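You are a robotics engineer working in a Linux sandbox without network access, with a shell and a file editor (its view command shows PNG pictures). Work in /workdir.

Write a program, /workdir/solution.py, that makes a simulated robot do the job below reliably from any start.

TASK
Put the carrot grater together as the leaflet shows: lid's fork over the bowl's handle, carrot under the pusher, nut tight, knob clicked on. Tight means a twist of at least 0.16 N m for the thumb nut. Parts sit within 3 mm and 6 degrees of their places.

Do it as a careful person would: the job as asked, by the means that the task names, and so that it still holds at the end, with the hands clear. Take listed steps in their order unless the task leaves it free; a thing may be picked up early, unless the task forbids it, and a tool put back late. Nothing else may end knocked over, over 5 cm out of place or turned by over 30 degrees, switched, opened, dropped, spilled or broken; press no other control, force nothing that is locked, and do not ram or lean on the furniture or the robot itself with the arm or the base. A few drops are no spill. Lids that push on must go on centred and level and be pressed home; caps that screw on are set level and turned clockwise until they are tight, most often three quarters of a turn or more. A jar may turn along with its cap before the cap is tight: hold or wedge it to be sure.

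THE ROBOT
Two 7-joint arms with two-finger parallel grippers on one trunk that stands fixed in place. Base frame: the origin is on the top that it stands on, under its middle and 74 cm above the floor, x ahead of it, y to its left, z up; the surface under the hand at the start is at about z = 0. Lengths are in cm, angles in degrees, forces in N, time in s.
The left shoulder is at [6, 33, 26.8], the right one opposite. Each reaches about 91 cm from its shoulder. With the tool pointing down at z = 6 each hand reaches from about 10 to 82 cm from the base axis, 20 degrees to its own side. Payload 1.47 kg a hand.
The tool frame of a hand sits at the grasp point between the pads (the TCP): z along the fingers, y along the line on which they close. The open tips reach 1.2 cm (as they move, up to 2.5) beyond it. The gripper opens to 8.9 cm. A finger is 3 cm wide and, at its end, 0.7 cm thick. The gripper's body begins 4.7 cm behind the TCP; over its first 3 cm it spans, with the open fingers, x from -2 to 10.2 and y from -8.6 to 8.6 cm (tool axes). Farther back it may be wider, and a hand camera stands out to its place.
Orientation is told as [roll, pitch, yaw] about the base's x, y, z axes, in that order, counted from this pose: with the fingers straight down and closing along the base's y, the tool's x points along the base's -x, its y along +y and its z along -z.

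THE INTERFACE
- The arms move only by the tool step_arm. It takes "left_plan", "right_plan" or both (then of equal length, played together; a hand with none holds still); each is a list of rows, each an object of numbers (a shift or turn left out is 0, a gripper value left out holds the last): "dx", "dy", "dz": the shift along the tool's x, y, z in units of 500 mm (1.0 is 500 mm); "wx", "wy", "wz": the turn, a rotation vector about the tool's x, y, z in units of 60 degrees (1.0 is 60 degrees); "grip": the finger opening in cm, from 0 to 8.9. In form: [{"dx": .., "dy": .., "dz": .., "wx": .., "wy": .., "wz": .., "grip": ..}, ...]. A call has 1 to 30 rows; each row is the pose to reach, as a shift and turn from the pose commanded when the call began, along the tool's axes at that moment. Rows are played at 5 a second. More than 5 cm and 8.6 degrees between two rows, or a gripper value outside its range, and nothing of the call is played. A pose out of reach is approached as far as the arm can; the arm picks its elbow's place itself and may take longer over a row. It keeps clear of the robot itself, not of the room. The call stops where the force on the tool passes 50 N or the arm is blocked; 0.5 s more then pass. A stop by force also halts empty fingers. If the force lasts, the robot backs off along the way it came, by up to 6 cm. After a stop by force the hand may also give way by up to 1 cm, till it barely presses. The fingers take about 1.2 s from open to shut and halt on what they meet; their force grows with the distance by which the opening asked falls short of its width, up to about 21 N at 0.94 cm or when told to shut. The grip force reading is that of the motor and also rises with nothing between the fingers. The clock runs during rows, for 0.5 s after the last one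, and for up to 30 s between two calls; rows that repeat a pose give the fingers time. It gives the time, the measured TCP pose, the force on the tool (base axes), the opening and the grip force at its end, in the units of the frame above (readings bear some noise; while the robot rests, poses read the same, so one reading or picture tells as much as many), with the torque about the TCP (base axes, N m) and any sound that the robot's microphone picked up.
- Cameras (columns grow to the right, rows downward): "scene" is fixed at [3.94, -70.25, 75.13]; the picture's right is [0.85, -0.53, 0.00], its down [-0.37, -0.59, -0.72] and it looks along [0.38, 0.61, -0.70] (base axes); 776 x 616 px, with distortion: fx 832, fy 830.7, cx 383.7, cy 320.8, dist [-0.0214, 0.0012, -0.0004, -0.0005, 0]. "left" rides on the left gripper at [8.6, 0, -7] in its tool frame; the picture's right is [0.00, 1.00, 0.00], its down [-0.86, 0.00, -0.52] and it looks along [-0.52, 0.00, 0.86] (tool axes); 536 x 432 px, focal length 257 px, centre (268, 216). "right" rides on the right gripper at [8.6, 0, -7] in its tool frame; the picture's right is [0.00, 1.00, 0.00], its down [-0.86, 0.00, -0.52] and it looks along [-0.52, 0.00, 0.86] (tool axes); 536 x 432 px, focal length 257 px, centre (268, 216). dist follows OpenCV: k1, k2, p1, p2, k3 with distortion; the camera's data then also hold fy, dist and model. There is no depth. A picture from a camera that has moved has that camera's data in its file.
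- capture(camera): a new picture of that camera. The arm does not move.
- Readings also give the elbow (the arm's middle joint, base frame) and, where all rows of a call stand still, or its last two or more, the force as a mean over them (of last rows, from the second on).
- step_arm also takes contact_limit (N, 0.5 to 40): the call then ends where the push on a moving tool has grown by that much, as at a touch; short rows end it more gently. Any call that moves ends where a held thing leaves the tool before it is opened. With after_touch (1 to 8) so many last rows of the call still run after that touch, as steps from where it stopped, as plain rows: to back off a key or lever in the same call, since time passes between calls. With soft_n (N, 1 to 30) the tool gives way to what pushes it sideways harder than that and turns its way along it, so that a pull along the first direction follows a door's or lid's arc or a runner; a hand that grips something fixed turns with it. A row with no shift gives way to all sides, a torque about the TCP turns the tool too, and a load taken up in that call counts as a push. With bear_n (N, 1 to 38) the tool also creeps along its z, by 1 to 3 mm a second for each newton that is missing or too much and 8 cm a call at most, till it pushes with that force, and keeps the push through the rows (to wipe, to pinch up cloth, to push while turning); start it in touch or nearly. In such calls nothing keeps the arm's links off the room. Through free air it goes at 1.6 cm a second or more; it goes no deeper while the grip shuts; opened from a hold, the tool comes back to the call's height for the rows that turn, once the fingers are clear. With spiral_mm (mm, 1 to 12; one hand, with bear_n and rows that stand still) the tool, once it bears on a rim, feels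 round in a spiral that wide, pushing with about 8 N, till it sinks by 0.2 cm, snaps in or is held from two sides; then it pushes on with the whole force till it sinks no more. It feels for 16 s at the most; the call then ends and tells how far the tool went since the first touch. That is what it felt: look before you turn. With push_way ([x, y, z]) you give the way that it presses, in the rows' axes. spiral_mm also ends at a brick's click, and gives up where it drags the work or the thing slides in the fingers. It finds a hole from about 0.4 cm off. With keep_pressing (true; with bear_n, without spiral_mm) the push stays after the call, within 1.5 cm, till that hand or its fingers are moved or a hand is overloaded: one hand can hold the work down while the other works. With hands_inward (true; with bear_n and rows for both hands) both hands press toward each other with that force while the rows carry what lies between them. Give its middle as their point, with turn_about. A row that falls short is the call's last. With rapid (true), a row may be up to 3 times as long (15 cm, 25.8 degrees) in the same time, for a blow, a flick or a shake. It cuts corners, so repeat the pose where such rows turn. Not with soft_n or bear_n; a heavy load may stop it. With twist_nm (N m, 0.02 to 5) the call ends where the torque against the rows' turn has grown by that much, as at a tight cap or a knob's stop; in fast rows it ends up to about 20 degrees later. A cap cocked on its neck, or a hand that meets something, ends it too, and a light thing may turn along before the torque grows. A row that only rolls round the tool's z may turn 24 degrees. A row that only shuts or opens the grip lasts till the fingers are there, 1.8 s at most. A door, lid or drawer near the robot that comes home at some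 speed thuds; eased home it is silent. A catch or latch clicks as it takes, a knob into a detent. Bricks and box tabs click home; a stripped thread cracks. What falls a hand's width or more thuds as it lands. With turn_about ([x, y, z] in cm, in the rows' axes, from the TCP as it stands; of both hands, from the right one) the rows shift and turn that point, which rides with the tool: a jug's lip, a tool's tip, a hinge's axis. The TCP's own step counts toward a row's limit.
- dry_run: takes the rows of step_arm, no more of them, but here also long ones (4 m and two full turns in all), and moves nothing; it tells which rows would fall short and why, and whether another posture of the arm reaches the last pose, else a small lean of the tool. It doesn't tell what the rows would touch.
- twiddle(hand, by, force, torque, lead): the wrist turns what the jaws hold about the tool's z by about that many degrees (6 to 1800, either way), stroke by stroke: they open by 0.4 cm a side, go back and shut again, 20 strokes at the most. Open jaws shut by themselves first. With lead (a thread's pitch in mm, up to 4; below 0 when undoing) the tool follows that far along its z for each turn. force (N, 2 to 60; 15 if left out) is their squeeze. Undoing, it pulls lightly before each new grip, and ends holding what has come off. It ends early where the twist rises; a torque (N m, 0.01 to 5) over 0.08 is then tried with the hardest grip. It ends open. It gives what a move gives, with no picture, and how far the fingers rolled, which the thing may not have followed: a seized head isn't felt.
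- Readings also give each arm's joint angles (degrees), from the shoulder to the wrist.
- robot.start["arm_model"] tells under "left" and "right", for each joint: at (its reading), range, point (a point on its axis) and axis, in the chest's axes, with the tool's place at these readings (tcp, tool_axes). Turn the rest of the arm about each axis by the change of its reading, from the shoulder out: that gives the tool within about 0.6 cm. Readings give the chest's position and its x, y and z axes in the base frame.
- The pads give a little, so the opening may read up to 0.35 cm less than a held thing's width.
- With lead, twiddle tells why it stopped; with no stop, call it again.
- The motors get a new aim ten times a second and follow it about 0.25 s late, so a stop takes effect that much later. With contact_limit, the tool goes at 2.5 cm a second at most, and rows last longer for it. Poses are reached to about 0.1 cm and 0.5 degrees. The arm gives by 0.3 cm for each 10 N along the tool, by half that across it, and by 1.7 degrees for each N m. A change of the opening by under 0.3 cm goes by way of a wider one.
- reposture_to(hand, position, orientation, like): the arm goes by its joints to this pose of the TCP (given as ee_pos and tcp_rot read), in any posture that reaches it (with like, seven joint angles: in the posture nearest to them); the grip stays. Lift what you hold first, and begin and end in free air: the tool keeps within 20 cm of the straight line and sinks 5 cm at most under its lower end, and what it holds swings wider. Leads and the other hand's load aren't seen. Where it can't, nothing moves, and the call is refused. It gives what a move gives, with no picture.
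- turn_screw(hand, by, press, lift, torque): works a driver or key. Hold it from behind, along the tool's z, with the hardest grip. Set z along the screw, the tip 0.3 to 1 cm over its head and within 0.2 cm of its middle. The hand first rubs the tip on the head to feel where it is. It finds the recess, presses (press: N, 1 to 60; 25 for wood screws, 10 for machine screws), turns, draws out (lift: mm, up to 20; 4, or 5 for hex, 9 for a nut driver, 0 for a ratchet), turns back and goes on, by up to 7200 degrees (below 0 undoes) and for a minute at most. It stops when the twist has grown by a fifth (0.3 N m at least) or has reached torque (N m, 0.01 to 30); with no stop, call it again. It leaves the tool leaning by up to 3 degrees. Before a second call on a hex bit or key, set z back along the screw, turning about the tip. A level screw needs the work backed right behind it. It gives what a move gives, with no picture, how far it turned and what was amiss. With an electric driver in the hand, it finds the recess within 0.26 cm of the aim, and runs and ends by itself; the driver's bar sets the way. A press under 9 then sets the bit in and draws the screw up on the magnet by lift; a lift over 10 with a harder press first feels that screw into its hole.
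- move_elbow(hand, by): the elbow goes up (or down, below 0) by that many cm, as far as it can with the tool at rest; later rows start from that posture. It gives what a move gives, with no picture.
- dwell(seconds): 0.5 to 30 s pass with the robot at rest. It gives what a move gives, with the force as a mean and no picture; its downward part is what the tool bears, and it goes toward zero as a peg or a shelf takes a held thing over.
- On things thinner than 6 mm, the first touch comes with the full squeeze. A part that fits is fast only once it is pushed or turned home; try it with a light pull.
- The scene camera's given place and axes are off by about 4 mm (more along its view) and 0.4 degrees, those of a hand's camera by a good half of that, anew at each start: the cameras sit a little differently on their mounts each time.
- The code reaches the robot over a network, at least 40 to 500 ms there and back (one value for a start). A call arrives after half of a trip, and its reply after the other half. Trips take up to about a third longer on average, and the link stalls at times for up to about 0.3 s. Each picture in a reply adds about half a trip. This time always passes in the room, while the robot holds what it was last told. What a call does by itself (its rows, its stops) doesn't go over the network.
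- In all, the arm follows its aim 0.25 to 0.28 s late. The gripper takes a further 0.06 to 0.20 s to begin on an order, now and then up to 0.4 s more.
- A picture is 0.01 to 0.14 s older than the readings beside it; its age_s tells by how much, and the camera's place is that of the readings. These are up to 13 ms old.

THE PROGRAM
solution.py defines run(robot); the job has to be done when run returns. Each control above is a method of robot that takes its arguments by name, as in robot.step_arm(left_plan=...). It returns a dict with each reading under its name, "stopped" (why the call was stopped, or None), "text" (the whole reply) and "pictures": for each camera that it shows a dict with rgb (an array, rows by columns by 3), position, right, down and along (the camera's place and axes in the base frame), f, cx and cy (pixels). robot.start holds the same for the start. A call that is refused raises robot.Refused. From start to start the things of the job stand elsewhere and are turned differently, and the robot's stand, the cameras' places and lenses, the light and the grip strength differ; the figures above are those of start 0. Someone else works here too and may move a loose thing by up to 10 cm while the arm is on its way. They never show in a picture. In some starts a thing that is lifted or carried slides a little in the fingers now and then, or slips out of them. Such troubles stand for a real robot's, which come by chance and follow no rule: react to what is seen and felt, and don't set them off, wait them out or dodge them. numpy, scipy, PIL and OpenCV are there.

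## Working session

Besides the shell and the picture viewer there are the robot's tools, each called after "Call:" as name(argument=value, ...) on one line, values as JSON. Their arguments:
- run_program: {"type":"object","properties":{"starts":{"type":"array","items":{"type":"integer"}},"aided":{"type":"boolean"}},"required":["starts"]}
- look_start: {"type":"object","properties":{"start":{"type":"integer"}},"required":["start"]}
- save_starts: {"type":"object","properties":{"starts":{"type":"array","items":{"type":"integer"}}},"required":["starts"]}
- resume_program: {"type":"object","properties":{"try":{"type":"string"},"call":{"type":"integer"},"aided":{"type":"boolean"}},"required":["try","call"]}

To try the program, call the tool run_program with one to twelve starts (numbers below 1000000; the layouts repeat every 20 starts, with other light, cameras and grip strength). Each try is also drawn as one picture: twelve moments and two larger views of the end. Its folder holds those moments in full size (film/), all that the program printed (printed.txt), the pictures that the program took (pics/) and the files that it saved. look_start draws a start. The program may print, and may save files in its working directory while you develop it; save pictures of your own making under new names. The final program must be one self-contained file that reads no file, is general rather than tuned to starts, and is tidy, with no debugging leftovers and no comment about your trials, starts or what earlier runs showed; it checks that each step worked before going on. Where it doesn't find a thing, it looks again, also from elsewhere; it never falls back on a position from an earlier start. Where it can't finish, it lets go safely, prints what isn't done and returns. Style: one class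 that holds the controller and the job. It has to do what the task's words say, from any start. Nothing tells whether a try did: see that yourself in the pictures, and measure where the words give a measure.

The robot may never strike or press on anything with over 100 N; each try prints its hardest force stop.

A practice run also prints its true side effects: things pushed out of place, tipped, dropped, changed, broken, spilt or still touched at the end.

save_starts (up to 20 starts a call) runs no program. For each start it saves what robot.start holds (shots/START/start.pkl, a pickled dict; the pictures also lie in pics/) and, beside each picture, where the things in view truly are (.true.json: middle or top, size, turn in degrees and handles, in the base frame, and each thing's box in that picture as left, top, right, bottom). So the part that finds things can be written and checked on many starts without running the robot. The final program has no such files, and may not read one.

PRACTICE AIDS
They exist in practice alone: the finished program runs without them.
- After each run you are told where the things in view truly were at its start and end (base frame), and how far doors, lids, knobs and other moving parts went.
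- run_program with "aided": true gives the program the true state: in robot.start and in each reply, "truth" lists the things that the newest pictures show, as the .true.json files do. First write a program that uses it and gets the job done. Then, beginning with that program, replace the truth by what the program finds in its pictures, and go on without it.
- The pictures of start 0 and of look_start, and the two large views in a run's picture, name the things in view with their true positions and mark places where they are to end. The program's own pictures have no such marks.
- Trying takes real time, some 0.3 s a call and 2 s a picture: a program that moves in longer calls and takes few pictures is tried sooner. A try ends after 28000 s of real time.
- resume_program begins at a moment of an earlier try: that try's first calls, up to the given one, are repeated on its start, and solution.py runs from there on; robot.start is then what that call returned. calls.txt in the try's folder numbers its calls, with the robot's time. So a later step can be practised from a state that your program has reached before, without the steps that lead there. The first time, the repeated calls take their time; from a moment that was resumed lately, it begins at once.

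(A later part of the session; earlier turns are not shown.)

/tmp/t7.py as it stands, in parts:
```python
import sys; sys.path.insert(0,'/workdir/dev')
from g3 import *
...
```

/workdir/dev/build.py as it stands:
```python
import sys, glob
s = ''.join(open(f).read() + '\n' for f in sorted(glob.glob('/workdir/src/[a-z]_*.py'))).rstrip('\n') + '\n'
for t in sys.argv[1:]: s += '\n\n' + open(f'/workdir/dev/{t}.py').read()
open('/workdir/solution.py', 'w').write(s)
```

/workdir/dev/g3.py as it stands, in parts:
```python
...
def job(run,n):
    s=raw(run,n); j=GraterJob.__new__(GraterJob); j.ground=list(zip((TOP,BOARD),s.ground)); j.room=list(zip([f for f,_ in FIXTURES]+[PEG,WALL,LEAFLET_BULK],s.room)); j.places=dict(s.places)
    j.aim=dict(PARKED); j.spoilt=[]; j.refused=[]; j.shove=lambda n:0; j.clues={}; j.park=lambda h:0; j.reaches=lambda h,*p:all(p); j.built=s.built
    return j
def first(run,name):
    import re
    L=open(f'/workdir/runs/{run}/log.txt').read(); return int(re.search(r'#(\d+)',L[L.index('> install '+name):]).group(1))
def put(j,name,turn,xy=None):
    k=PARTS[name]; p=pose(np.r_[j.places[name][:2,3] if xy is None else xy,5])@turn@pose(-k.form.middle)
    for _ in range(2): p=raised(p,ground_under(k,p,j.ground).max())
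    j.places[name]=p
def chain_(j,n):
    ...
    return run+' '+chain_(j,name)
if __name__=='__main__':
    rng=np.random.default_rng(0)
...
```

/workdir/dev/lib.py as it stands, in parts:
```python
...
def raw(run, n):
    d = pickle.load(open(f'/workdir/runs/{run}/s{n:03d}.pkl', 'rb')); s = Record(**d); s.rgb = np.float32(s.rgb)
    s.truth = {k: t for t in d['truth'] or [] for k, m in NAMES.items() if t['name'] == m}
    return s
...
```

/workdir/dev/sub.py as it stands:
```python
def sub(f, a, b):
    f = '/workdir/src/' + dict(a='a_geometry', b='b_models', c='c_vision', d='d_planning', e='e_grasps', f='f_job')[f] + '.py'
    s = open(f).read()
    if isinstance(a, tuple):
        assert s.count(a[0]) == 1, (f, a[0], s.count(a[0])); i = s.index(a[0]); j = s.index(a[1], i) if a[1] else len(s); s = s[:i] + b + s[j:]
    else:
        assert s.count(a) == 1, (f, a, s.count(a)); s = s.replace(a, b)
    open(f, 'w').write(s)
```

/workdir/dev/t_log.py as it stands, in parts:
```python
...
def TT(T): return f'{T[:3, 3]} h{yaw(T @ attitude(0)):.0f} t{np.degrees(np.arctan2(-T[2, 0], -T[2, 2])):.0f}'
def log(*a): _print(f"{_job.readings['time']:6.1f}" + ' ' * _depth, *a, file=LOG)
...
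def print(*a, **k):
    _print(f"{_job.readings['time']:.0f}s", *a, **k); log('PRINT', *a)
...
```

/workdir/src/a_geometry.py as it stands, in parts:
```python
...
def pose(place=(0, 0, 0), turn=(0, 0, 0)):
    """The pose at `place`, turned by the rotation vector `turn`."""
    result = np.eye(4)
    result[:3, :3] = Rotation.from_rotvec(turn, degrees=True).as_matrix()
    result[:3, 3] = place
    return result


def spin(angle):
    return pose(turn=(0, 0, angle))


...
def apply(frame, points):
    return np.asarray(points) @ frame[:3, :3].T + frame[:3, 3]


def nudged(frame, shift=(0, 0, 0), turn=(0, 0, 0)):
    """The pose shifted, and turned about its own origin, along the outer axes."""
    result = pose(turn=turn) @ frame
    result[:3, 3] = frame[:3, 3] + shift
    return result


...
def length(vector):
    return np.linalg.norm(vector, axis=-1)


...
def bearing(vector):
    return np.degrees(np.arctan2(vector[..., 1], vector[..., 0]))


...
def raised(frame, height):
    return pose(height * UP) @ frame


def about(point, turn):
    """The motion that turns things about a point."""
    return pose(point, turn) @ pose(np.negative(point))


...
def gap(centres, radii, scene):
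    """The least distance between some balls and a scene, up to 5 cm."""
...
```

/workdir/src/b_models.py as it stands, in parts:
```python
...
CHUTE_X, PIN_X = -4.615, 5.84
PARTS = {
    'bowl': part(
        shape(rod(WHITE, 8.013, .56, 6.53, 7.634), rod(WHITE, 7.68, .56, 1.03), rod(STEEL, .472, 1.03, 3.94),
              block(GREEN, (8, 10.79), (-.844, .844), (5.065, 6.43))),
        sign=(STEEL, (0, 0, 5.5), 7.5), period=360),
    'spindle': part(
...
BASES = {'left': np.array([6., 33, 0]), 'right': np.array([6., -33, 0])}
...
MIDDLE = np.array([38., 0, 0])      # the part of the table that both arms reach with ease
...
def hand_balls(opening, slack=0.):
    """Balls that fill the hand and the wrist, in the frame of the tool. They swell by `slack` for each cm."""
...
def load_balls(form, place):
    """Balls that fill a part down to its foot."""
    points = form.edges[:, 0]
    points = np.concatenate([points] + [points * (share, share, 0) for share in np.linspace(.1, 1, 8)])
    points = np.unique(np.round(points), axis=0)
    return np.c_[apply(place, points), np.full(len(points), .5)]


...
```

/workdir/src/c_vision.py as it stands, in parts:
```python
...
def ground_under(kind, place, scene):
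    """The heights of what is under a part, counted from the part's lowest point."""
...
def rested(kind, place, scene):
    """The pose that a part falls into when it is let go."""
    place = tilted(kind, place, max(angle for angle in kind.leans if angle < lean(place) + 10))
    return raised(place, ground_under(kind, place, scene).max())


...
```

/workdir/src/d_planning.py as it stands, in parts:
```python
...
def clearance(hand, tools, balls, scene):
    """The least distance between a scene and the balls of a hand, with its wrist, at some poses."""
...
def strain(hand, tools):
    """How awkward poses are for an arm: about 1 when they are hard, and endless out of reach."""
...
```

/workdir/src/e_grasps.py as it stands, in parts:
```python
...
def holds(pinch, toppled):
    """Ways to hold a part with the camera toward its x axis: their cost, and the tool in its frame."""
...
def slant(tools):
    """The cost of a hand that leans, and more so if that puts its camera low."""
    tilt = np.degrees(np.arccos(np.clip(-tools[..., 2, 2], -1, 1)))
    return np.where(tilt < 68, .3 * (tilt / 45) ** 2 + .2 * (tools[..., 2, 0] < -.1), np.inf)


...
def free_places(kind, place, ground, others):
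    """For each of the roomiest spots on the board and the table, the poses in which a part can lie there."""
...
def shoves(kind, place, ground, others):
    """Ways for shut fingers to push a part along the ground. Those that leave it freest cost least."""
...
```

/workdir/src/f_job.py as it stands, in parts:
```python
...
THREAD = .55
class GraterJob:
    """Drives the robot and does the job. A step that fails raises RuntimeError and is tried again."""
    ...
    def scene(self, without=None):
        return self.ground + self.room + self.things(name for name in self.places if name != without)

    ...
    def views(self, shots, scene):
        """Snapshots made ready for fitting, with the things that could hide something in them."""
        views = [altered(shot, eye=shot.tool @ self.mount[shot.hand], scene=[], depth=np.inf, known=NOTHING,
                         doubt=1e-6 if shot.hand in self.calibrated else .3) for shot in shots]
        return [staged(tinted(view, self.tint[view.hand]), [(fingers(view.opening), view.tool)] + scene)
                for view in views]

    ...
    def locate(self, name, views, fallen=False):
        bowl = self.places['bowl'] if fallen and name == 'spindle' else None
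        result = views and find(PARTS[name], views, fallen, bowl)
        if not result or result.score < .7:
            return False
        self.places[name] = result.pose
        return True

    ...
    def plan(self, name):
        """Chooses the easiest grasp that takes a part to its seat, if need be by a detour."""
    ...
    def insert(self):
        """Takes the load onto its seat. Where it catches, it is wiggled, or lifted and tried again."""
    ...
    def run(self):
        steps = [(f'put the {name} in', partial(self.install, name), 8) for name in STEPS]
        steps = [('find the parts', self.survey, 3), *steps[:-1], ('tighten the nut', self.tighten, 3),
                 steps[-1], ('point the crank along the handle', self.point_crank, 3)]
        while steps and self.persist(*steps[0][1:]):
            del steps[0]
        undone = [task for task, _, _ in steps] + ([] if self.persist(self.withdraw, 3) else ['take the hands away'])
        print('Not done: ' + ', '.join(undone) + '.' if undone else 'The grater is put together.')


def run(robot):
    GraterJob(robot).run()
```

View /tmp/o.png

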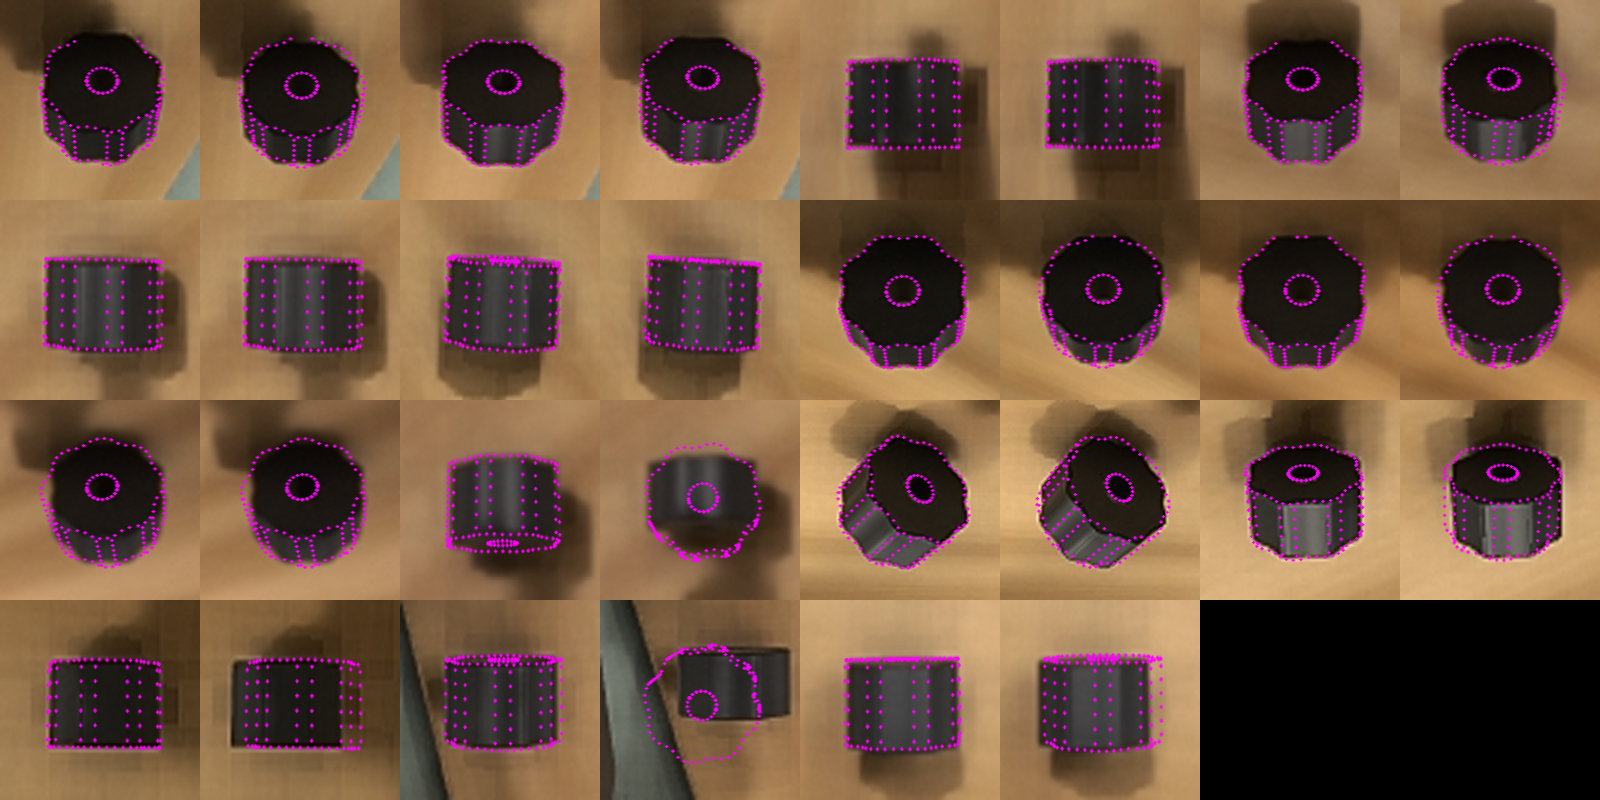

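```bash
cd /workdir && export OMP_NUM_THREADS=1 OPENBLAS_NUM_THREADS=1 && cat > /tmp/e.py <<'E'
import sys; sys.path.insert(0,'/workdir/dev')
from sub import sub
sub('c',"""        return [place, about(middle, (0, 0, 180)) @ place]
""","""        rolls = range(0, kind.period % 90 or 1, 15)
        return [about(middle, (0, 0, turn)) @ place @ spin(roll) for turn, roll in product((0, 180), rolls)]
""")
sub('f',"if name == 'nut' and height < -THREAD / 2:      #","if name == 'nut' and height < -.2:      #")
E
python3 /tmp/e.py; python3 /tmp/t7.py | cut -c1-200; cat > /tmp/t8.py <<'E'
import sys; sys.path.insert(0,'/workdir/dev')
from g3 import *
RUNS_=['048_start1009','048_start1011','048_start1032','048_start1094','048_start2016','048_start2008','048_start2006','048_start1070']
def one(i):
    rng=np.random.default_rng(i); run=RUNS_[i%8]; name='crank'; k=PARTS[name]
    j=job(run,first(run,name)); home=j.places[name][:2,3]; b=j.places['bowl'][:2,3]
    while True:
        xy=home+(b-home)*rng.uniform(0,.7)+rng.normal(0,5,2)
        put(j,name,spin(rng.uniform(0,360))@pose(turn=(0,4.4,0))@pose(turn=(90*rng.choice([-1,1]),0,0)),xy)
        p=j.places[name]; pts=apply(p,k.form.edges[:,0])
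        if gap(pts,np.zeros(len(pts)),j.scene(name))>-.1 and np.ptp(ground_under(k,p,j.ground))<.5: break
    def sh(n):
        w=sorted(shoves(k,j.places[n],j.ground,j.scene(n)[2:]),key=lambda w:w.cost); sh.o=f' shoves {len(w)}'
    sh.o=''; j.shove=sh
    return f'{i} {run[9:]} '+chain_(j,name)+sh.o
with Pool(2) as p:
    for o in p.imap(one,eval(sys.argv[1])): print(o,flush=True)
E
time python3 /tmp/t8.py "range(32)" | cut -c1-200
```

```text
048_start1003 78 prior [0.42 0.02 0.08] ax-82 l90 | [ 0.02 -0.01 -0.04] ax-83 l90 s0.71 1.11 | find [ 0.02 -0.02 -0.04] ax-83 l90 s0.71 1.12
048_start1003 79 prior [-0.02  0.14 -0.11] ax-81 l92 | [-0.04  0.03 -0.01] ax-83 l89 s0.73 1.16 | find [-0.04  0.03 -0.  ] ax-83 l91 s0.73 1.16
048_start1003 80 prior [-0.04  0.03 -0.  ] ax-83 l89 | [ 0.01 -0.04  0.04] ax-83 l90 s0.64 1.05 | find [ 0.01 -0.04  0.07] ax-83 l90 s0.58 0.99
048_start1005 79 prior [ 0.13 -0.42  0.06] ax22 l90 | [ 0.07 -0.05  0.04] ax23 l90 s0.50 0.83 | find [-0.1  -0.09 -0.13] ax22 l91 s0.55 0.86
048_start1009 91 prior [-0.01  0.03  0.07] ax-31 l90 | [-0.02  0.04  0.15] ax-32 l94 s0.70 1.12 | find [-0.05  0.06  0.21] ax-32 l88 s0.72 1.14
048_start1009 105 prior [-0.31  0.06  0.06] ax45 l90 | [-0.09  0.06  0.06] ax42 l90 s0.60 1.02 | find [-0.08  0.05  0.06] ax42 l90 s0.58 1.00
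048_start1011 82 prior [-0.    0.12  0.  ] ax60 l90 | [-0.02 -0.04  0.04] ax61 l91 s0.83 1.21 | find [-0.02 -0.05  0.04] ax61 l89 s0.83 1.22
048_start1032 104 prior [-0.01  0.09  0.08] ax56 l90 | [ 0.01  0.05 -0.03] ax57 l89 s0.79 1.22 | find [ 0.01  0.04 -0.02] ax57 l89 s0.78 1.22
048_start1070 94 prior [0.4  0.37 0.06] ax-37 l90 | [-0.07  0.05 -0.15] ax-36 l92 s0.67 1.05 | find [-0.07  0.05 -0.15] ax-36 l88 s0.67 1.05
048_start1070 99 prior [ 0.03 -0.04  0.04] ax-38 l90 | [-0.01 -0.08  0.03] ax-38 l90 s0.43 0.83 | find [0.11 0.07 0.05] ax-40 l90 s0.32 0.71
048_start2006 85 prior [-0.64 -0.28  0.03] ax2 l90 | [ 0.08 -0.03  0.03] ax-30 l90 s0.61 0.95 | find [ 0.06 -0.04  0.03] ax-29 l90 s0.63 0.97
048_start2006 86 prior [ 0.08 -0.03  0.03] ax-30 l90 | [-0.02 -0.1   0.03] ax-26 l90 s0.49 0.84 | find [ 0.02 -0.02  0.02] ax-27 l90 s0.46 0.81
048_start2006 110 prior [-0.1  -0.08 -0.03] ax3 l90 | [-0.03  0.03 -0.02] ax3 l90 s0.71 1.11 | find [-0.02 -0.02  0.14] ax3 l90 s0.71 1.11
048_start2008 92 prior [-0.39  0.16  0.09] ax72 l90 | [0.02 0.01 0.08] ax73 l90 s0.62 1.04 | find [ 0.85  0.29 -0.48] ax39 l0 s0.37 0.65
048_start2019 93 prior [-0.16  0.37  0.06] ax12 l90 | [-0.01  0.01  0.06] ax13 l90 s0.55 0.98 | find [-0.01  0.02  0.05] ax13 l90 s0.54 0.96
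0 1009 crank [ 38.47 -35.9    2.17] y10.3 l90.0: | r w0.67 s2.0 [ 44.  -32.5   3.8] h96 t0 > [33.9  7.3  4.9] h126 t-55 c2.5 (3s) | r w2.38 s2.2 [28.9  4.2  3.7] h55 t0 > [ 39.2 -16.8  17.3] h-75 t0 c
1 1011 crank [28.89 -1.14  2.17] y140.7 l90.0: | r w0.67 s1.2 [25.7  4.5  3.8] h55 t0 > [22.5 13.1  4.9] h115 t-55 c3.4 (3s) | l w2.38 s2.2 [27.6 16.   3.8] h-144 t-0 > [39.3 -2.  17.4] h-76 t0 c1.0 (
2 1032 crank [ 11.91 -22.01   1.19] y37.5 l90.0: | l w0.67 s2.0 [ 15.3 -16.5   2.8] h123 t0 > [22.5 17.   4.9] h-117 t-55 c5.3 (3s) | l w2.38 s2.2 [27.5 14.   3.8] h-38 t-0 > [39.2 -1.8 17.4] h75 t-0 
3 1094 crank [11.47 -6.17  1.14] y-146.0 l90.0: | r w0.67 s2.0 [  7.8 -11.5   2.8] h-60 t0 > [ 40.9 -23.3   4.8] h-30 t-55 c3.8 (3s) | r w2.38 s2.2 [ 44.2 -18.5   3.7] h49 t0 > [39.3  8.2 17.3] h75 t-
4 2016 crank [ 32.64 -24.31   2.11] y-50.6 l90.0: | r w0.67 s2.0 [ 34.6 -30.5   3.7] h-136 t0 > [24.8 14.9  4.8] h164 t-55 c3.5 (3s) | l w2.38 s2.2 [26.  20.6  3.7] h-96 t-0 > [34.2 -2.  17.3] h-76 t0
5 2008 crank [ 17.89 -14.42   2.17] y98.5 l90.0: | l w0.67 s2.0 [19.3 -8.1  3.8] h13 t0 > [25.1 20.7  4.9] h-107 t-55 c3.0 (3s) | l w2.38 s2.2 [19.7 21.8  4.1] h-37 t15 > [34.1  2.9 17.6] h-105 t15 c1
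6 2006 crank [ 35.23 -29.25   2.14] y139.2 l90.0: | r w0.67 s2.0 [ 29.1 -27.1   3.8] h-135 t0 > [33.6 16.7  4.9] h135 t-55 c3.3 (3s) | l w2.38 s2.2 [29.2 12.9  3.7] h49 t0 > [39.2 -6.9 17.3] h-90 t-0 
7 1070 crank [ 34.71 -33.47   2.17] y85.5 l90.0: NONE (8s) shoves 45
8 1009 crank [ 36.62 -49.45   1.15] y-80.5 l90.0: | r w0.67 s2.0 [ 35.3 -55.8   2.8] h-166 t0 > [25.2  1.6  4.9] h104 t-55 c2.8 (7s) | r w2.38 s2.2 [30.7  3.5  3.7] h-6 t0 > [ 39.2 -16.8  17.3] h75 t-
9 1011 crank [13.31  6.56  1.2 ] y6.4 l90.0: | r w0.67 s1.2 [19.   9.6  2.8] h92 t0 > [28.1 14.5  4.9] h92 t-55 c3.6 (2s) | l w2.38 s2.2 [22.3 14.7  3.8] h-9 t0 > [39.3 -2.  17.4] h-106 t-0 c0.8 (0s)
10 1032 crank [ 23.55 -13.55   2.17] y49.3 l90.0: NONE (8s) shoves 325
11 1094 crank [27.38 -5.76  2.14] y14.7 l90.0: NONE (10s) shoves 398
12 2016 crank [ 39.91 -29.22   2.11] y60.1 l90.0: | r w0.67 s2.0 [ 44.9 -25.2   3.7] h-25 t0 > [24.1 21.   4.8] h5 t-55 c2.9 (4s) | l w2.38 s2.2 [25.  15.3  3.7] h75 t0 > [34.2 -2.  17.3] h-106 t-0 c1
13 2008 crank [12.11 -6.8   1.2 ] y98.5 l90.0: NONE (8s) shoves 26
14 2006 crank [ 21.05 -19.24   2.14] y-46.0 l90.0: | r w0.67 s2.0 [ 26.9 -21.9   3.8] h40 t0 > [33.8 16.5  4.9] h130 t-55 c2.4 (2s) | l w2.38 s2.2 [29.  13.1  3.7] h44 t0 > [39.2 -6.9 17.3] h-90 t-0 c
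15 1070 crank [ 34.6  -37.32   2.17] y20.5 l90.0: | r w0.67 s2.0 [ 39.4 -33.    3.8] h106 t0 > [33.6  7.8  4.9] h136 t-55 c2.5 (3s) | r w2.38 s2.2 [29.3  3.9  3.7] h66 t0 > [ 39.2 -16.9  17.3] h-75 t0
16 1009 crank [ 47.72 -35.65   2.17] y129.7 l90.0: | r w0.67 s1.2 [ 42.1 -32.5   3.8] h-145 t0 > [33.9  7.3  4.9] h125 t-55 c3.8 (3s) | r w2.38 s2.2 [28.9  4.2  3.7] h55 t0 > [ 39.2 -16.8  17.3] h-75 
17 1011 crank [22.53 -0.19  2.2 ] y-90.5 l90.0: | r w0.67 s2.0 [24.8 -6.2  3.8] h-5 t0 > [28.  14.1  4.9] h85 t-55 c2.8 (3s) | l w2.38 s2.2 [22.3 15.   3.8] h-16 t-0 > [39.3 -2.  17.4] h-106 t-0 c0.9 
18 1032 crank [ 10.17 -12.43   1.17] y25.4 l90.0: | l w0.67 s2.0 [ 16.6 -12.    2.8] h-60 t0 > [28.  14.   4.9] h-120 t-55 c3.3 (3s) | l w2.38 s2.2 [22.7 16.6  3.8] h-20 t-0 > [39.2 -1.8 17.4] h-75 t0
19 1094 crank [29.58 -6.17  2.14] y26.0 l90.0: NONE (9s) shoves 300
20 2016 crank [ 45.49 -21.65   2.13] y-167.5 l90.0: | r w0.67 s2.0 [ 40.1 -25.2   3.8] h-82 t0 > [26.7 20.6  4.8] h158 t-55 c3.1 (3s) | l w2.38 s2.2 [24.2 15.4  3.7] h58 t0 > [34.2 -2.  17.3] h-106 t-
21 2008 crank [ 30.73 -22.21   2.2 ] y36.5 l90.0: | r w0.67 s2.0 [ 34.2 -16.7   3.8] h122 t0 > [24.  23.4  4.9] h152 t-55 c3.5 (3s) | l w2.38 s2.2 [21.3 18.8  4.2] h36 t30 > [33.9  2.7 17.7] h-120 t30
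22 2006 crank [ 14.97 -20.62   1.14] y-120.5 l90.0: NONE (8s) shoves 27
23 1070 crank [ 32.82 -31.21   2.17] y45.3 l90.0: NONE (7s) shoves 25
24 1009 crank [ 47.09 -49.94   1.17] y-173.3 l90.0: | r w0.67 s2.0 [ 41.4 -53.    2.8] h-88 t0 > [33.   8.4  4.9] h152 t-55 c2.3 (3s) | r w2.38 s2.2 [29.9  3.5  3.7] h82 t0 > [ 39.2 -16.8  17.3] h-75 
25 1011 crank [27.06 -3.9   2.2 ] y48.1 l90.0: | r w0.67 s1.2 [29.3  2.1  3.8] h134 t0 > [29.7 15.3  4.9] h44 t-55 c3.5 (7s) | l w2.38 s2.2 [26.  19.8  3.8] h-27 t-0 > [39.3 -2.  17.4] h-76 t0 c0.8 (0
26 1032 crank [ 7.44 -6.2   1.17] y-107.8 l90.0: NONE (6s) shoves 9
27 1094 crank [29.82  1.74  2.11] y101.1 l90.0: NONE (7s) shoves 24
28 2016 crank [ 33.84 -19.18   2.13] y16.0 l90.0: | r w0.67 s2.0 [ 39.  -15.3   3.8] h102 t0 > [26.6 20.7  4.8] h162 t-55 c3.2 (3s) | l w2.38 s2.2 [24.3 15.3  3.7] h61 t0 > [34.2 -2.  17.3] h-106 t-0 
29 2008 crank [ 13.43 -30.     1.17] y91.1 l90.0: NONE (8s) shoves 4
30 2006 crank [26.04 -8.09  2.11] y139.2 l90.0: | r w0.67 s2.0 [23.  -2.4  3.7] h54 t0 > [30.7 18.1  4.9] h-6 t-55 c2.4 (3s) | l w2.38 s2.2 [30.5 12.3  3.7] h-116 t-0 > [39.2 -6.9 17.3] h75 t-0 c1.1 (
31 1070 crank [ 28.8  -35.11   2.14] y-12.1 l90.0: | r w0.67 s2.0 [ 34.2 -38.7   3.8] h-98 t0 > [32.4  8.8  4.9] h-38 t-55 c2.5 (3s) | r w2.38 s2.2 [29.2  4.   3.7] h63 t0 > [ 39.2 -16.9  17.3] h-75 t
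real	1m18.950s
user	2m35.035s
sys	0m0.125s
```

```bash
cd /workdir && export OMP_NUM_THREADS=1 OPENBLAS_NUM_THREADS=1 && cat > /tmp/e.py <<'E'
import sys; sys.path.insert(0,'/workdir/dev')
from sub import sub
sub('e',('def free_places(','def shoves('),'''def free_places(kind, place, ground, others):
    """For some spots on the board and the table, the roomiest first, the poses in which a part can lie there."""
    def crowding(spot):
        return length(spot - MIDDLE) / 10 - gap(spot[None], np.array([kind.form.radius + 5]), others)

    middle = apply(place, kind.form.middle)
    spots = sorted(np.array(list(product(range(22, 56, 3), range(-21, 22, 3), middle[2:]))), key=crowding)
    while spots:
        spot, places = spots.pop(0), []
        for turn in range(0, 360, 30):
            turned = pose(spot, (0, 0, turn)) @ pose(-middle) @ place
            heights, balls = ground_under(kind, turned, ground), load_balls(kind.form, turned)
            if np.ptp(heights) < .5 and gap(balls[:, :3], balls[:, 3], others) > 2:
                places.append(raised(turned, heights.max()))
        if places:
            spots = [other for other in spots if length(other - spot) > 7]
            yield places


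''')
sub('f',('        for places in islice(free_places(','    def plan('),'''        awkward = []
        for places in islice(free_places(kind, rest, self.ground, others), 8):
            onward = [(grasp.cost, place) for place in places
                      for grasp in islice(self.options(name, rested(kind, place, self.ground), kind.pinches[0]), 1)]
            rests = [place for cost, place in onward if cost < min(cost for cost, _ in onward) + .3]
            options = [self.options(name, start, pinch, rests) for pinch in kind.pinches if rests]
            for grasp in islice(merge(*options, key=COST), 8):
                if grasp.cost < 3:
                    yield grasp
                else:
                    awkward.append(grasp)
        yield from sorted(awkward, key=COST)[:16]

''')
sub('f',"sorted(ways, key=lambda way: way.cost)","sorted(ways, key=COST)")
sub('a',"from types import","from operator import attrgetter\nfrom types import")
sub('e',"""        Record(margin=.1, spare=1.2, slack=0, cost=.8))
""","""        Record(margin=.1, spare=1.2, slack=0, cost=.8))
COST = attrgetter('cost')
""")
E
python3 /tmp/e.py; cat > /tmp/t8.py <<'E'
import sys; sys.path.insert(0,'/workdir/dev')
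from g3 import *
RUNS_=['048_start1009','048_start1011','048_start1032','048_start1094','048_start2016','048_start2008','048_start2006','048_start1070']
def go(j,name):
    k=PARTS[name]
    def sh(n):
        w=sorted(shoves(k,j.places[n],j.ground,j.scene(n)[2:]),key=lambda w:w.cost); sh.n=len(w)
        if w: 
            p=nudged(j.places[n],(w[0].end-w[0].start)[:3,3]*.9); j.places[n]=raised(p,ground_under(k,p,j.ground).max())
    j.shove=sh; j.lose=lambda *a:0; o=''
    for _ in range(5):
        sh.n=None; c=chain_(j,name); o+=' '.join(c.split(' | ')[:2]).replace('crank ','').replace(' l90.0','')
        if not sh.n: return o+(' STUCK' if sh.n==0 else '')
        o+=' => '
    return o+' STUCK'
def one(i):
    name='crank'; k=PARTS[name]
    if isinstance(i,tuple):
        j=job(*i[:2]); s=raw(*i[:2]); j.mount=s.mount; j.tint=s.tint; j.calibrated=set(BASES)
        assert j.locate(name,j.views([raw(i[0],i[1]+d) for d in range(3)],j.scene()),True)
        return f'{i} '+go(j,name)
    rng=np.random.default_rng(i); run=RUNS_[i%8]
    j=job(run,first(run,name)); home=j.places[name][:2,3]; b=j.places['bowl'][:2,3]
    while True:
        xy=home+(b-home)*rng.uniform(0,.7)+rng.normal(0,5,2)
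        put(j,name,spin(rng.uniform(0,360))@pose(turn=(0,4.4,0))@pose(turn=(90*rng.choice([-1,1]),0,0)),xy)
        p=j.places[name]; pts=apply(p,k.form.edges[:,0])
        if gap(pts,np.zeros(len(pts)),j.scene(name))>-.1 and np.ptp(ground_under(k,p,j.ground))<.5: break
    return f'{i} {run[9:]} '+go(j,name)
if __name__=='__main__':
  with Pool(2) as p:
    for o in p.imap(one,eval(sys.argv[1])): print(o,flush=True)
E
time python3 /tmp/t8.py "[('048_start1094',61),('048_start2016',70),('048_start2016',78),*range(32)]" | cut -c1-330
```

```text
('048_start1094', 61) [18.49 -3.87  1.14] y-79.5: NONE (14s) STUCK
('048_start2016', 70) [ 45.06 -37.01   1.13] y23.0: r w0.67 s2.0 [ 51.5 -36.7   2.6] h-61 t-0 > [ 19.6 -20.    4.8] h119 t-55 c2.7 (5s)
('048_start2016', 78) [ 55.   -29.42   1.15] y39.9: NONE (19s) STUCK
0 1009 [ 38.47 -35.9    2.17] y10.3: r w0.67 s2.0 [ 44.  -32.5   3.8] h96 t0 > [33.9  7.3  4.9] h126 t-55 c2.5 (3s)
1 1011 [28.89 -1.14  2.17] y140.7: r w0.67 s1.2 [25.7  4.5  3.8] h55 t0 > [36.6 18.1  4.9] h-5 t-55 c2.9 (11s)
2 1032 [ 11.91 -22.01   1.19] y37.5: l w0.67 s2.0 [ 15.3 -16.5   2.8] h123 t0 > [ 39.5 -24.1   4.9] h3 t-55 c5.0 (14s)
3 1094 [11.47 -6.17  1.14] y-146.0: r w0.67 s2.0 [  7.8 -11.5   2.8] h-60 t0 > [ 49.9 -23.3   4.8] h-30 t-55 c3.8 (12s)
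4 2016 [ 32.64 -24.31   2.11] y-50.6: r w0.67 s2.0 [ 34.6 -30.5   3.7] h-136 t0 > [37.2 18.1  4.8] h-16 t-55 c3.1 (20s)
5 2008 [ 17.89 -14.42   2.17] y98.5: l w0.67 s2.0 [19.3 -8.1  3.8] h13 t0 > [25.1 20.7  4.9] h-107 t-55 c3.0 (3s)
6 2006 [ 35.23 -29.25   2.14] y139.2: r w0.67 s2.0 [ 29.1 -27.1   3.8] h-135 t0 > [40.2 21.2  4.9] h105 t-55 c3.2 (14s)
7 1070 [ 34.71 -33.47   2.17] y85.5: NONE (17s) => [ 28.89 -31.91   2.17] y85.5: r w0.67 s2.0 [ 27.  -25.7   3.8] h171 t0 > [40.1 21.5  3.9] h111 t-55 c3.5 (17s)
8 1009 [ 36.62 -49.45   1.15] y-80.5: r w0.67 s2.0 [ 35.3 -55.8   2.8] h-166 t0 > [22.2 -1.4  4.9] h104 t-55 c2.9 (8s)
9 1011 [13.31  6.56  1.2 ] y6.4: r w0.67 s1.2 [19.   9.6  2.8] h92 t0 > [34.  22.1  4.9] h122 t-55 c3.2 (15s)
10 1032 [ 23.55 -13.55   2.17] y49.3: NONE (18s) => [20.54 -8.32  2.17] y49.3: l w0.67 s2.0 [26.2 -5.3  3.8] h-36 t0 > [31.1 18.3  4.9] h-96 t-55 c2.7 (3s)
11 1094 [27.38 -5.76  2.14] y14.7: NONE (23s) => [ 31.65 -10.02   2.14] y14.7: r w0.67 s2.0 [36.9 -6.2  3.8] h100 t0 > [ 40.2 -22.5   4.8] h-50 t-55 c2.6 (3s)
12 2016 [ 39.91 -29.22   2.11] y60.1: r w0.67 s2.0 [ 44.9 -25.2   3.7] h-25 t0 > [24.1 21.   4.8] h5 t-55 c2.9 (4s)
13 2008 [12.11 -6.8   1.2 ] y98.5: NONE (25s) => [12.11 -0.77  1.2 ] y98.5: NONE (23s) => [12.11 -6.8   1.2 ] y98.5: NONE (22s) => [12.11 -0.77  1.2 ] y98.5: NONE (21s) => [12.11 -6.8   1.2 ] y98.5: NONE (22s) =>  STUCK
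14 2006 [ 21.05 -19.24   2.14] y-46.0: r w0.67 s2.0 [ 26.9 -21.9   3.8] h40 t0 > [33.8 16.5  4.9] h130 t-55 c2.4 (3s)
15 1070 [ 34.6  -37.32   2.17] y20.5: r w0.67 s2.0 [ 39.4 -33.    3.8] h106 t0 > [33.6  7.8  4.9] h136 t-55 c2.5 (3s)
16 1009 [ 47.72 -35.65   2.17] y129.7: r w0.67 s1.2 [ 42.1 -32.5   3.8] h-145 t0 > [36.6 17.9  3.9] h5 t-55 c3.7 (15s)
17 1011 [22.53 -0.19  2.2 ] y-90.5: r w0.67 s2.0 [24.8 -6.2  3.8] h-5 t0 > [28.  14.1  4.9] h85 t-55 c2.8 (3s)
18 1032 [ 10.17 -12.43   1.17] y25.4: r w0.67 s2.0 [ 16.6 -12.    2.8] h-60 t0 > [36.4 21.1  4.9] h-0 t-55 c2.9 (6s)
19 1094 [29.58 -6.17  2.14] y26.0: NONE (15s) => [ 33.84 -10.44   2.14] y26.0: r w0.67 s1.2 [38.2 -5.7  3.8] h112 t0 > [ 40.  -13.1   4.8] h82 t-55 c3.1 (13s)
20 2016 [ 45.49 -21.65   2.13] y-167.5: r w0.67 s2.0 [ 40.1 -25.2   3.8] h-82 t0 > [39.8 16.4  4.8] h128 t-55 c2.4 (8s)
21 2008 [ 30.73 -22.21   2.2 ] y36.5: r w0.67 s2.0 [ 34.2 -16.7   3.8] h122 t0 > [ 37.1 -21.5   4.9] h92 t-55 c2.7 (5s)
22 2006 [ 14.97 -20.62   1.14] y-120.5: NONE (14s) => [ 13.41 -14.79   1.14] y-120.5: l w0.67 s1.2 [ 12.4 -21.2   2.8] h-35 t0 > [40.7 17.9  4.9] h25 t-55 c5.9 (15s)
23 1070 [ 32.82 -31.21   2.17] y45.3: NONE (19s) => [ 27.   -29.65   2.17] y45.3: NONE (18s) => [ 21.78 -26.63   2.17] y45.3: r w0.67 s2.0 [ 24.3 -20.7   3.8] h131 t0 > [33.8  7.5  4.9] h131 t-55 c2.8 (3s)
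24 1009 [ 47.09 -49.94   1.17] y-173.3: r w0.67 s2.0 [ 41.4 -53.    2.8] h-88 t0 > [33.   8.4  4.9] h152 t-55 c2.3 (3s)
25 1011 [27.06 -3.9   2.2 ] y48.1: r w0.67 s1.2 [29.3  2.1  3.8] h134 t0 > [49.2 15.1  4.9] h104 t-55 c3.0 (13s)
26 1032 [ 7.44 -6.2   1.17] y-107.8: NONE (15s) => [12.67 -3.19  1.17] y-107.8: NONE (15s) => [14.23  2.64  1.17] y-107.8: NONE (16s) => [15.79 -3.19  1.17] y-107.8: NONE (16s) => [15.79  2.84  1.17] y-107.8: NONE (16s) =>  STUCK
27 1094 [29.82  1.74  2.11] y101.1: NONE (14s) => [25.55  6.    2.11] y101.1: NONE (15s) => [23.99  0.18  2.11] y101.1: l w0.67 s2.0 [25.1  6.5  3.7] h16 t0 > [ 43.2 -17.8   4.8] h-14 t-55 c2.4 (2s)
28 2016 [ 33.84 -19.18   2.13] y16.0: r w0.67 s2.0 [ 39.  -15.3   3.8] h102 t0 > [35.4 12.3  4.8] h-18 t-55 c2.4 (8s)
29 2008 [ 13.43 -30.     1.17] y91.1: NONE (23s) => [ 11.87 -24.18   1.17] y91.1: l w0.67 s2.0 [ 14.1 -18.1   2.8] h5 t0 > [ 37.1 -21.7   4.9] h-115 t-55 c4.2 (22s)
30 2006 [26.04 -8.09  2.11] y139.2: r w0.67 s2.0 [23.  -2.4  3.7] h54 t0 > [30.7 18.1  4.9] h-6 t-55 c2.4 (3s)
31 1070 [ 28.8  -35.11   2.14] y-12.1: r w0.67 s2.0 [ 34.2 -38.7   3.8] h-98 t0 > [32.4  8.8  4.9] h-38 t-55 c2.5 (3s)
real	6m16.794s
user	11m47.630s
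sys	0m12.686s
```

```bash
cd /workdir && export OMP_NUM_THREADS=1 OPENBLAS_NUM_THREADS=1 && cat > /tmp/t9.py <<'E'
import sys; sys.path.insert(0,'/tmp')
import t8
from t8 import *
def go(j,name):
    k=PARTS[name]; start=j.places[name]; pinch=k.pinches[1]; others=j.scene(name)[2:]
    print(PP(start),'pin dir',start[:3,2].round(2),'pin',apply(start,(PIN_X,0,1.8)).round(2),'board',j.ground[1][1][:3,3].round(1), {n:p[:2,3].round(1).tolist() for n,p in j.places.items() if n in('nut','knob')})
    for cost,hold in holds(pinch,True):
        g=start@pose((pinch.x,0,0),(0,0,bearing(start[2,:2])+180*(hold[0,2]>0)))@hold
        if not np.isfinite(slant(g)): continue
        b=hand_balls(pinch.width+1.2); c=[clearance('left',g,b,s) for s in (j.ground[:1],j.ground[1:],[(k.form,start)])]
        if c[0]>-.1: print('  ',TT(g),np.round(c,2),[(h[0],round(float(strain(h,g)),1),round(clearance(h,[g,raised(g,5)],b,others),2)) for h in BASES])
    return ''
t8.go=go
for i in [('048_start1094',61),('048_start2016',78),13]: one(i)
E
python3 /tmp/t9.py
```

```text
[18.49 -3.87  1.14] y-79.5 l90.0 pin dir [-0.97 -0.25 -0.  ] pin [18.22 -9.96  0.72] board [39.2  8.   1. ] {'knob': [17.6, -7.3], 'nut': [27.9, -19.5]}
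   [19.4 -9.7  2.9] h-165 t-45 [ 0.2   0.86 -0.73] [('l', 1.3, np.float64(-0.78)), ('r', inf, np.float64(-0.78))]
   [18.9 -9.8  2.8] h-165 t-35 [-0.    1.08 -0.6 ] [('l', 1.1, np.float64(-0.77)), ('r', inf, np.float64(-0.77))]
   [18.9 -9.8  3.2] h-165 t-35 [ 0.4   1.26 -0.43] [('l', 1.1, np.float64(-0.77)), ('r', inf, np.float64(-0.77))]
   [ 18.2 -10.    2.7] h-165 t-20 [-0.09  1.51 -0.43] [('l', 0.8, np.float64(-0.78)), ('r', 1.3, np.float64(-0.78))]
   [ 18.2 -10.    3.1] h-165 t-20 [ 0.31  1.66 -0.26] [('l', 0.8, np.float64(-0.72)), ('r', 1.3, np.float64(-0.72))]
   [ 17.3 -10.2   2.4] h-165 t0 [-0.06  2.08  0.16] [('l', 0.4, np.float64(-0.76)), ('r', 0.7, np.float64(-0.76))]
   [ 17.3 -10.2   2.8] h-165 t0 [0.34 2.1  0.16] [('l', 0.4, np.float64(-0.76)), ('r', 0.7, np.float64(-0.76))]
   [ 16.5 -10.4   2.7] h-165 t20 [-0.09  2.2   0.26] [('l', 0.4, np.float64(-1.97)), ('r', 0.8, np.float64(-0.55))]
   [ 16.5 -10.4   2.7] h15 t-20 [-0.09  2.2   0.26] [('l', 0.9, np.float64(-1.97)), ('r', 1.2, np.float64(-0.55))]
   [ 17.3 -10.2   2.4] h15 t-0 [-0.06  2.08  0.16] [('l', 0.4, np.float64(-0.76)), ('r', 0.2, np.float64(-0.76))]
   [ 17.3 -10.2   2.8] h15 t-0 [0.34 2.1  0.16] [('l', 0.4, np.float64(-0.76)), ('r', 0.1, np.float64(-0.76))]
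   [ 18.2 -10.    2.7] h15 t20 [-0.09  1.51 -0.43] [('l', 0.3, np.float64(-0.78)), ('r', 0.0, np.float64(-0.78))]
   [ 18.2 -10.    3.1] h15 t20 [ 0.31  1.66 -0.26] [('l', 0.3, np.float64(-0.72)), ('r', 0.0, np.float64(-0.72))]
   [18.9 -9.8  2.8] h15 t35 [-0.   0.7 -0.6] [('l', 0.2, np.float64(-0.77)), ('r', 0.0, np.float64(-0.77))]
   [18.9 -9.8  3.2] h15 t35 [ 0.4   1.1  -0.43] [('l', 0.2, np.float64(-0.77)), ('r', 0.0, np.float64(-0.77))]
[ 55.   -29.42   1.15] y39.9 l90.0 pin dir [ 0.69 -0.73  0.  ] pin [ 60.47 -26.73   0.79] board [34.2 -2.   1. ] {'knob': [24.2, -36.3], 'nut': [26.4, -29.7]}
   [ 59.6 -25.9   2.9] h-47 t-45 [ 0.27  4.83 -0.71] [('l', 3.5, np.float64(-6.05)), ('r', 0.9, np.float64(-6.05))]
   [ 60.  -26.2   2.8] h-47 t-35 [ 0.07  5.   -0.58] [('l', 1.3, np.float64(-5.08)), ('r', 0.6, np.float64(-5.08))]
   [ 60.  -26.2   3.2] h-47 t-35 [ 0.47  5.   -0.42] [('l', 1.2, np.float64(-5.02)), ('r', 0.6, np.float64(-5.02))]
   [ 60.5 -26.8   2.7] h-47 t-20 [-0.01  5.   -0.42] [('l', inf, np.float64(-4.79)), ('r', 0.2, np.float64(-4.79))]
   [ 60.5 -26.8   3.1] h-47 t-20 [ 0.39  5.   -0.26] [('l', inf, np.float64(-4.59)), ('r', 0.2, np.float64(-4.59))]
   [ 61.2 -27.5   2.5] h-47 t-0 [0.02 5.   0.17] [('l', inf, np.float64(-1.91)), ('r', 0.2, np.float64(-1.91))]
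   [ 61.2 -27.5   2.9] h-47 t-0 [0.42 5.   0.17] [('l', inf, np.float64(-1.91)), ('r', 0.2, np.float64(-1.91))]
   [ 61.7 -28.    2.7] h-47 t20 [-0.01  5.    0.26] [('l', inf, np.float64(-4.08)), ('r', 0.6, np.float64(-4.08))]
   [ 61.7 -28.    2.7] h133 t-20 [-0.01  5.    0.26] [('l', inf, np.float64(-4.08)), ('r', 1.4, np.float64(-4.08))]
   [ 61.2 -27.5   2.5] h133 t0 [0.02 5.   0.17] [('l', inf, np.float64(-1.55)), ('r', 0.8, np.float64(-1.55))]
   [ 61.2 -27.5   2.9] h133 t0 [0.42 5.   0.17] [('l', inf, np.float64(-1.55)), ('r', 0.8, np.float64(-1.55))]
   [ 60.5 -26.8   2.7] h133 t20 [-0.01  5.   -0.42] [('l', inf, np.float64(-4.79)), ('r', 0.2, np.float64(-4.79))]
   [ 60.5 -26.8   3.1] h133 t20 [ 0.39  5.   -0.26] [('l', inf, np.float64(-4.59)), ('r', 0.2, np.float64(-4.59))]
   [ 60.  -26.2   2.8] h133 t35 [ 0.07  2.01 -0.58] [('l', inf, np.float64(-5.73)), ('r', 0.0, np.float64(-5.73))]
   [ 60.  -26.2   3.2] h133 t35 [ 0.47  2.32 -0.42] [('l', inf, np.float64(-5.73)), ('r', 0.0, np.float64(-5.73))]
[12.11 -6.8   1.2 ] y98.5 l90.0 pin dir [-1.   -0.07  0.  ] pin [ 9.9  -1.12  0.75] board [34.2  3.   1. ] {'knob': [23.5, -13.1], 'nut': [46.7, -14.0]}
   [11.1 -1.   2.9] h-176 t-45 [ 0.17  3.19 -0.73] [('l', 1.3, np.float64(1.56)), ('r', 1.4, np.float64(1.56))]
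   [10.6 -1.1  2.8] h-176 t-35 [-0.04  3.95 -0.61] [('l', 1.1, np.float64(-0.79)), ('r', 1.2, np.float64(-0.79))]
   [10.6 -1.1  3.2] h-176 t-35 [ 0.36  4.19 -0.44] [('l', 1.1, np.float64(-0.79)), ('r', 1.2, np.float64(-0.79))]
   [ 9.8 -1.1  3.1] h-176 t-20 [ 0.28  5.   -0.26] [('l', 0.7, np.float64(-4.46)), ('r', 0.8, np.float64(-4.46))]
   [ 8.9 -1.2  2.4] h-176 t0 [-0.09  5.    0.17] [('l', 0.2, np.float64(-6.91)), ('r', 0.3, np.float64(-6.91))]
   [ 8.9 -1.2  2.8] h-176 t0 [0.31 5.   0.17] [('l', 0.2, np.float64(-6.91)), ('r', 0.3, np.float64(-6.91))]
   [ 8.9 -1.2  2.4] h4 t-0 [-0.09  5.    0.17] [('l', 0.2, np.float64(-3.86)), ('r', 0.2, np.float64(-3.86))]
   [ 8.9 -1.2  2.8] h4 t-0 [0.31 5.   0.17] [('l', 0.2, np.float64(-3.86)), ('r', 0.2, np.float64(-3.86))]
   [ 9.8 -1.1  3.1] h4 t20 [ 0.28  4.16 -0.26] [('l', 0.0, np.float64(0.58)), ('r', 0.0, np.float64(0.58))]
   [10.6 -1.1  2.8] h4 t35 [-0.04  0.67 -0.61] [('l', 0.0, np.float64(0.75)), ('r', 0.0, np.float64(0.75))]
   [10.6 -1.1  3.2] h4 t35 [ 0.36  1.07 -0.44] [('l', 0.0, np.float64(0.75)), ('r', 0.0, np.float64(0.75))]
```

```bash
cd /workdir && export OMP_NUM_THREADS=1 OPENBLAS_NUM_THREADS=1 && sed -i 's/partial(self.install, name), 8)/partial(self.install, name), 12)/' src/f_job.py && python3 dev/g1.py 0 3 6 7 14 19 | cut -c1-330; cat > dev/t_mix.py <<'E'
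def _among(j, spots):
    return any(t['name'] == 'drive spindle' and length(np.subtract(t['centre'][:2], s)) < .3 for t in j.robot.start.get('truth') or [] for s in spots)
_run0 = GraterJob.run
def run_(j):
    global _flipped, _todo
    _flipped = not _among(j, [(49.3, 41.2), (23.6, 6.1), (49.7, 11.4), (50.4, 34.5)])
    if not _among(j, [(35.7, 41.5)]): _todo = []
    r0 = j.robot
    class R:
        def __getattr__(s, k): return getattr(r0, k)
        def dry_run(s, **k):
            t = r0.dry_run(**k)
            if 'fall short' in t: log('   DRY', t[:330].replace('\n', ' '))
            return t
    j.robot = R()
    _run0(j)
GraterJob.run = run_
E
python3 dev/build.py t_log t_drop t_flip t_mix; python3 -c "import solution"; grep -n "dry_run" -r runs/0[0-3]*/printed.txt | head -3
```

```text
 0 |sp l h14 t0>h-45 t-0? |di r h-116 t40>h-165 t40 |li l h-111 t30>h75 t30? |ca r h-3 t22>h-3 t22 VIA2.7 [ 38.9 -21.1   2.2] |ca l h-3 t-33>h90 t55 |pu l h-24 t0>h-30 t0 |cr l h40 t0>h-105 t-0 |nu l h-53 t-0>h-45 t0 |kn r h-5 t15>h-45 t15
 3 |sp l h-18 t0>h-45 t-0? |di r h-80 t40>h-60 t40 |li l h27 t15>h45 t15? |ca r h1 t22>h91 t22 VIA2.7 [22.  10.9  2.3] |ca l h-89 t43>h-105 t-45? c2.4 |pu l h11 t-0>h-45 t-0 |cr r h8 t30>h-60 t30 |nu r h18 t-0>h45 t-0 |kn r h-19 t15>h105 t15
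 6 |sp l h-15 t-15>h-45 t-15? |di r h-77 t40>h180 t40 |li l h-83 t40>h165 t40? |ca r h-14 t15>h120 t15 |pu r h39 t-15>h45 t-15 |cr r h46 t30>h105 t30 |nu r h11 t-0>h45 t-0 |kn r h1 t2>h31 t2? VIA2.34 [32.3 12.8  2.2] |kn r h-149 t42>h60 t-45
 7 |sp l h-84 t-43>h150 t55 c2.2 |di r h10 t40>h105 t40 |li l h-82 t-15>h-90 t-15? |ca r h2 t22>h2 t22 VIA2.7 [35.9  3.1  2.3] |ca l h2 t-33>h105 t55 c1.9 |pu l h-68 t-15>h-60 t-15 |cr r h68 t30>h60 t30 |nu r h67 t15>h75 t15? |kn r h15 t30>h-45 t30
14 |sp l h-17 t-15>h-15 t-15? |di r h134 t35>h-180 t40 |li l h-93 t15>h45 t15? |ca r h2 t2>h2 t2 VIA2.7 [ 44.9 -14.9   2.2] |ca l h2 t-33>h90 t55 |pu l h3 t-0>h-30 t-0 |cr l h-17 t0>h-90 t-0 |nu r h4 t-0>h45 t-0 |kn r h45 t0>h45 t-0
19 |sp l h-3 t-12>h-93 t-12? VIA2.24 [22.4  7.6  3.3] |sp r h87 t-8>h57 t-8 VIA2.24 [ 50.1 -14.6   3.3] |di r h61 t33>h135 t40 |li l h-76 t-15>h-75 t-15? |ca r h-49 t30>h-60 t30 |pu l h93 t38>h-90 t-45 c1.9 |cr l h-123 t30>h-120 t30? c1.9 |nu r h26 t-0>h45 t-0 |kn r h2 t15>h-30 t15
```

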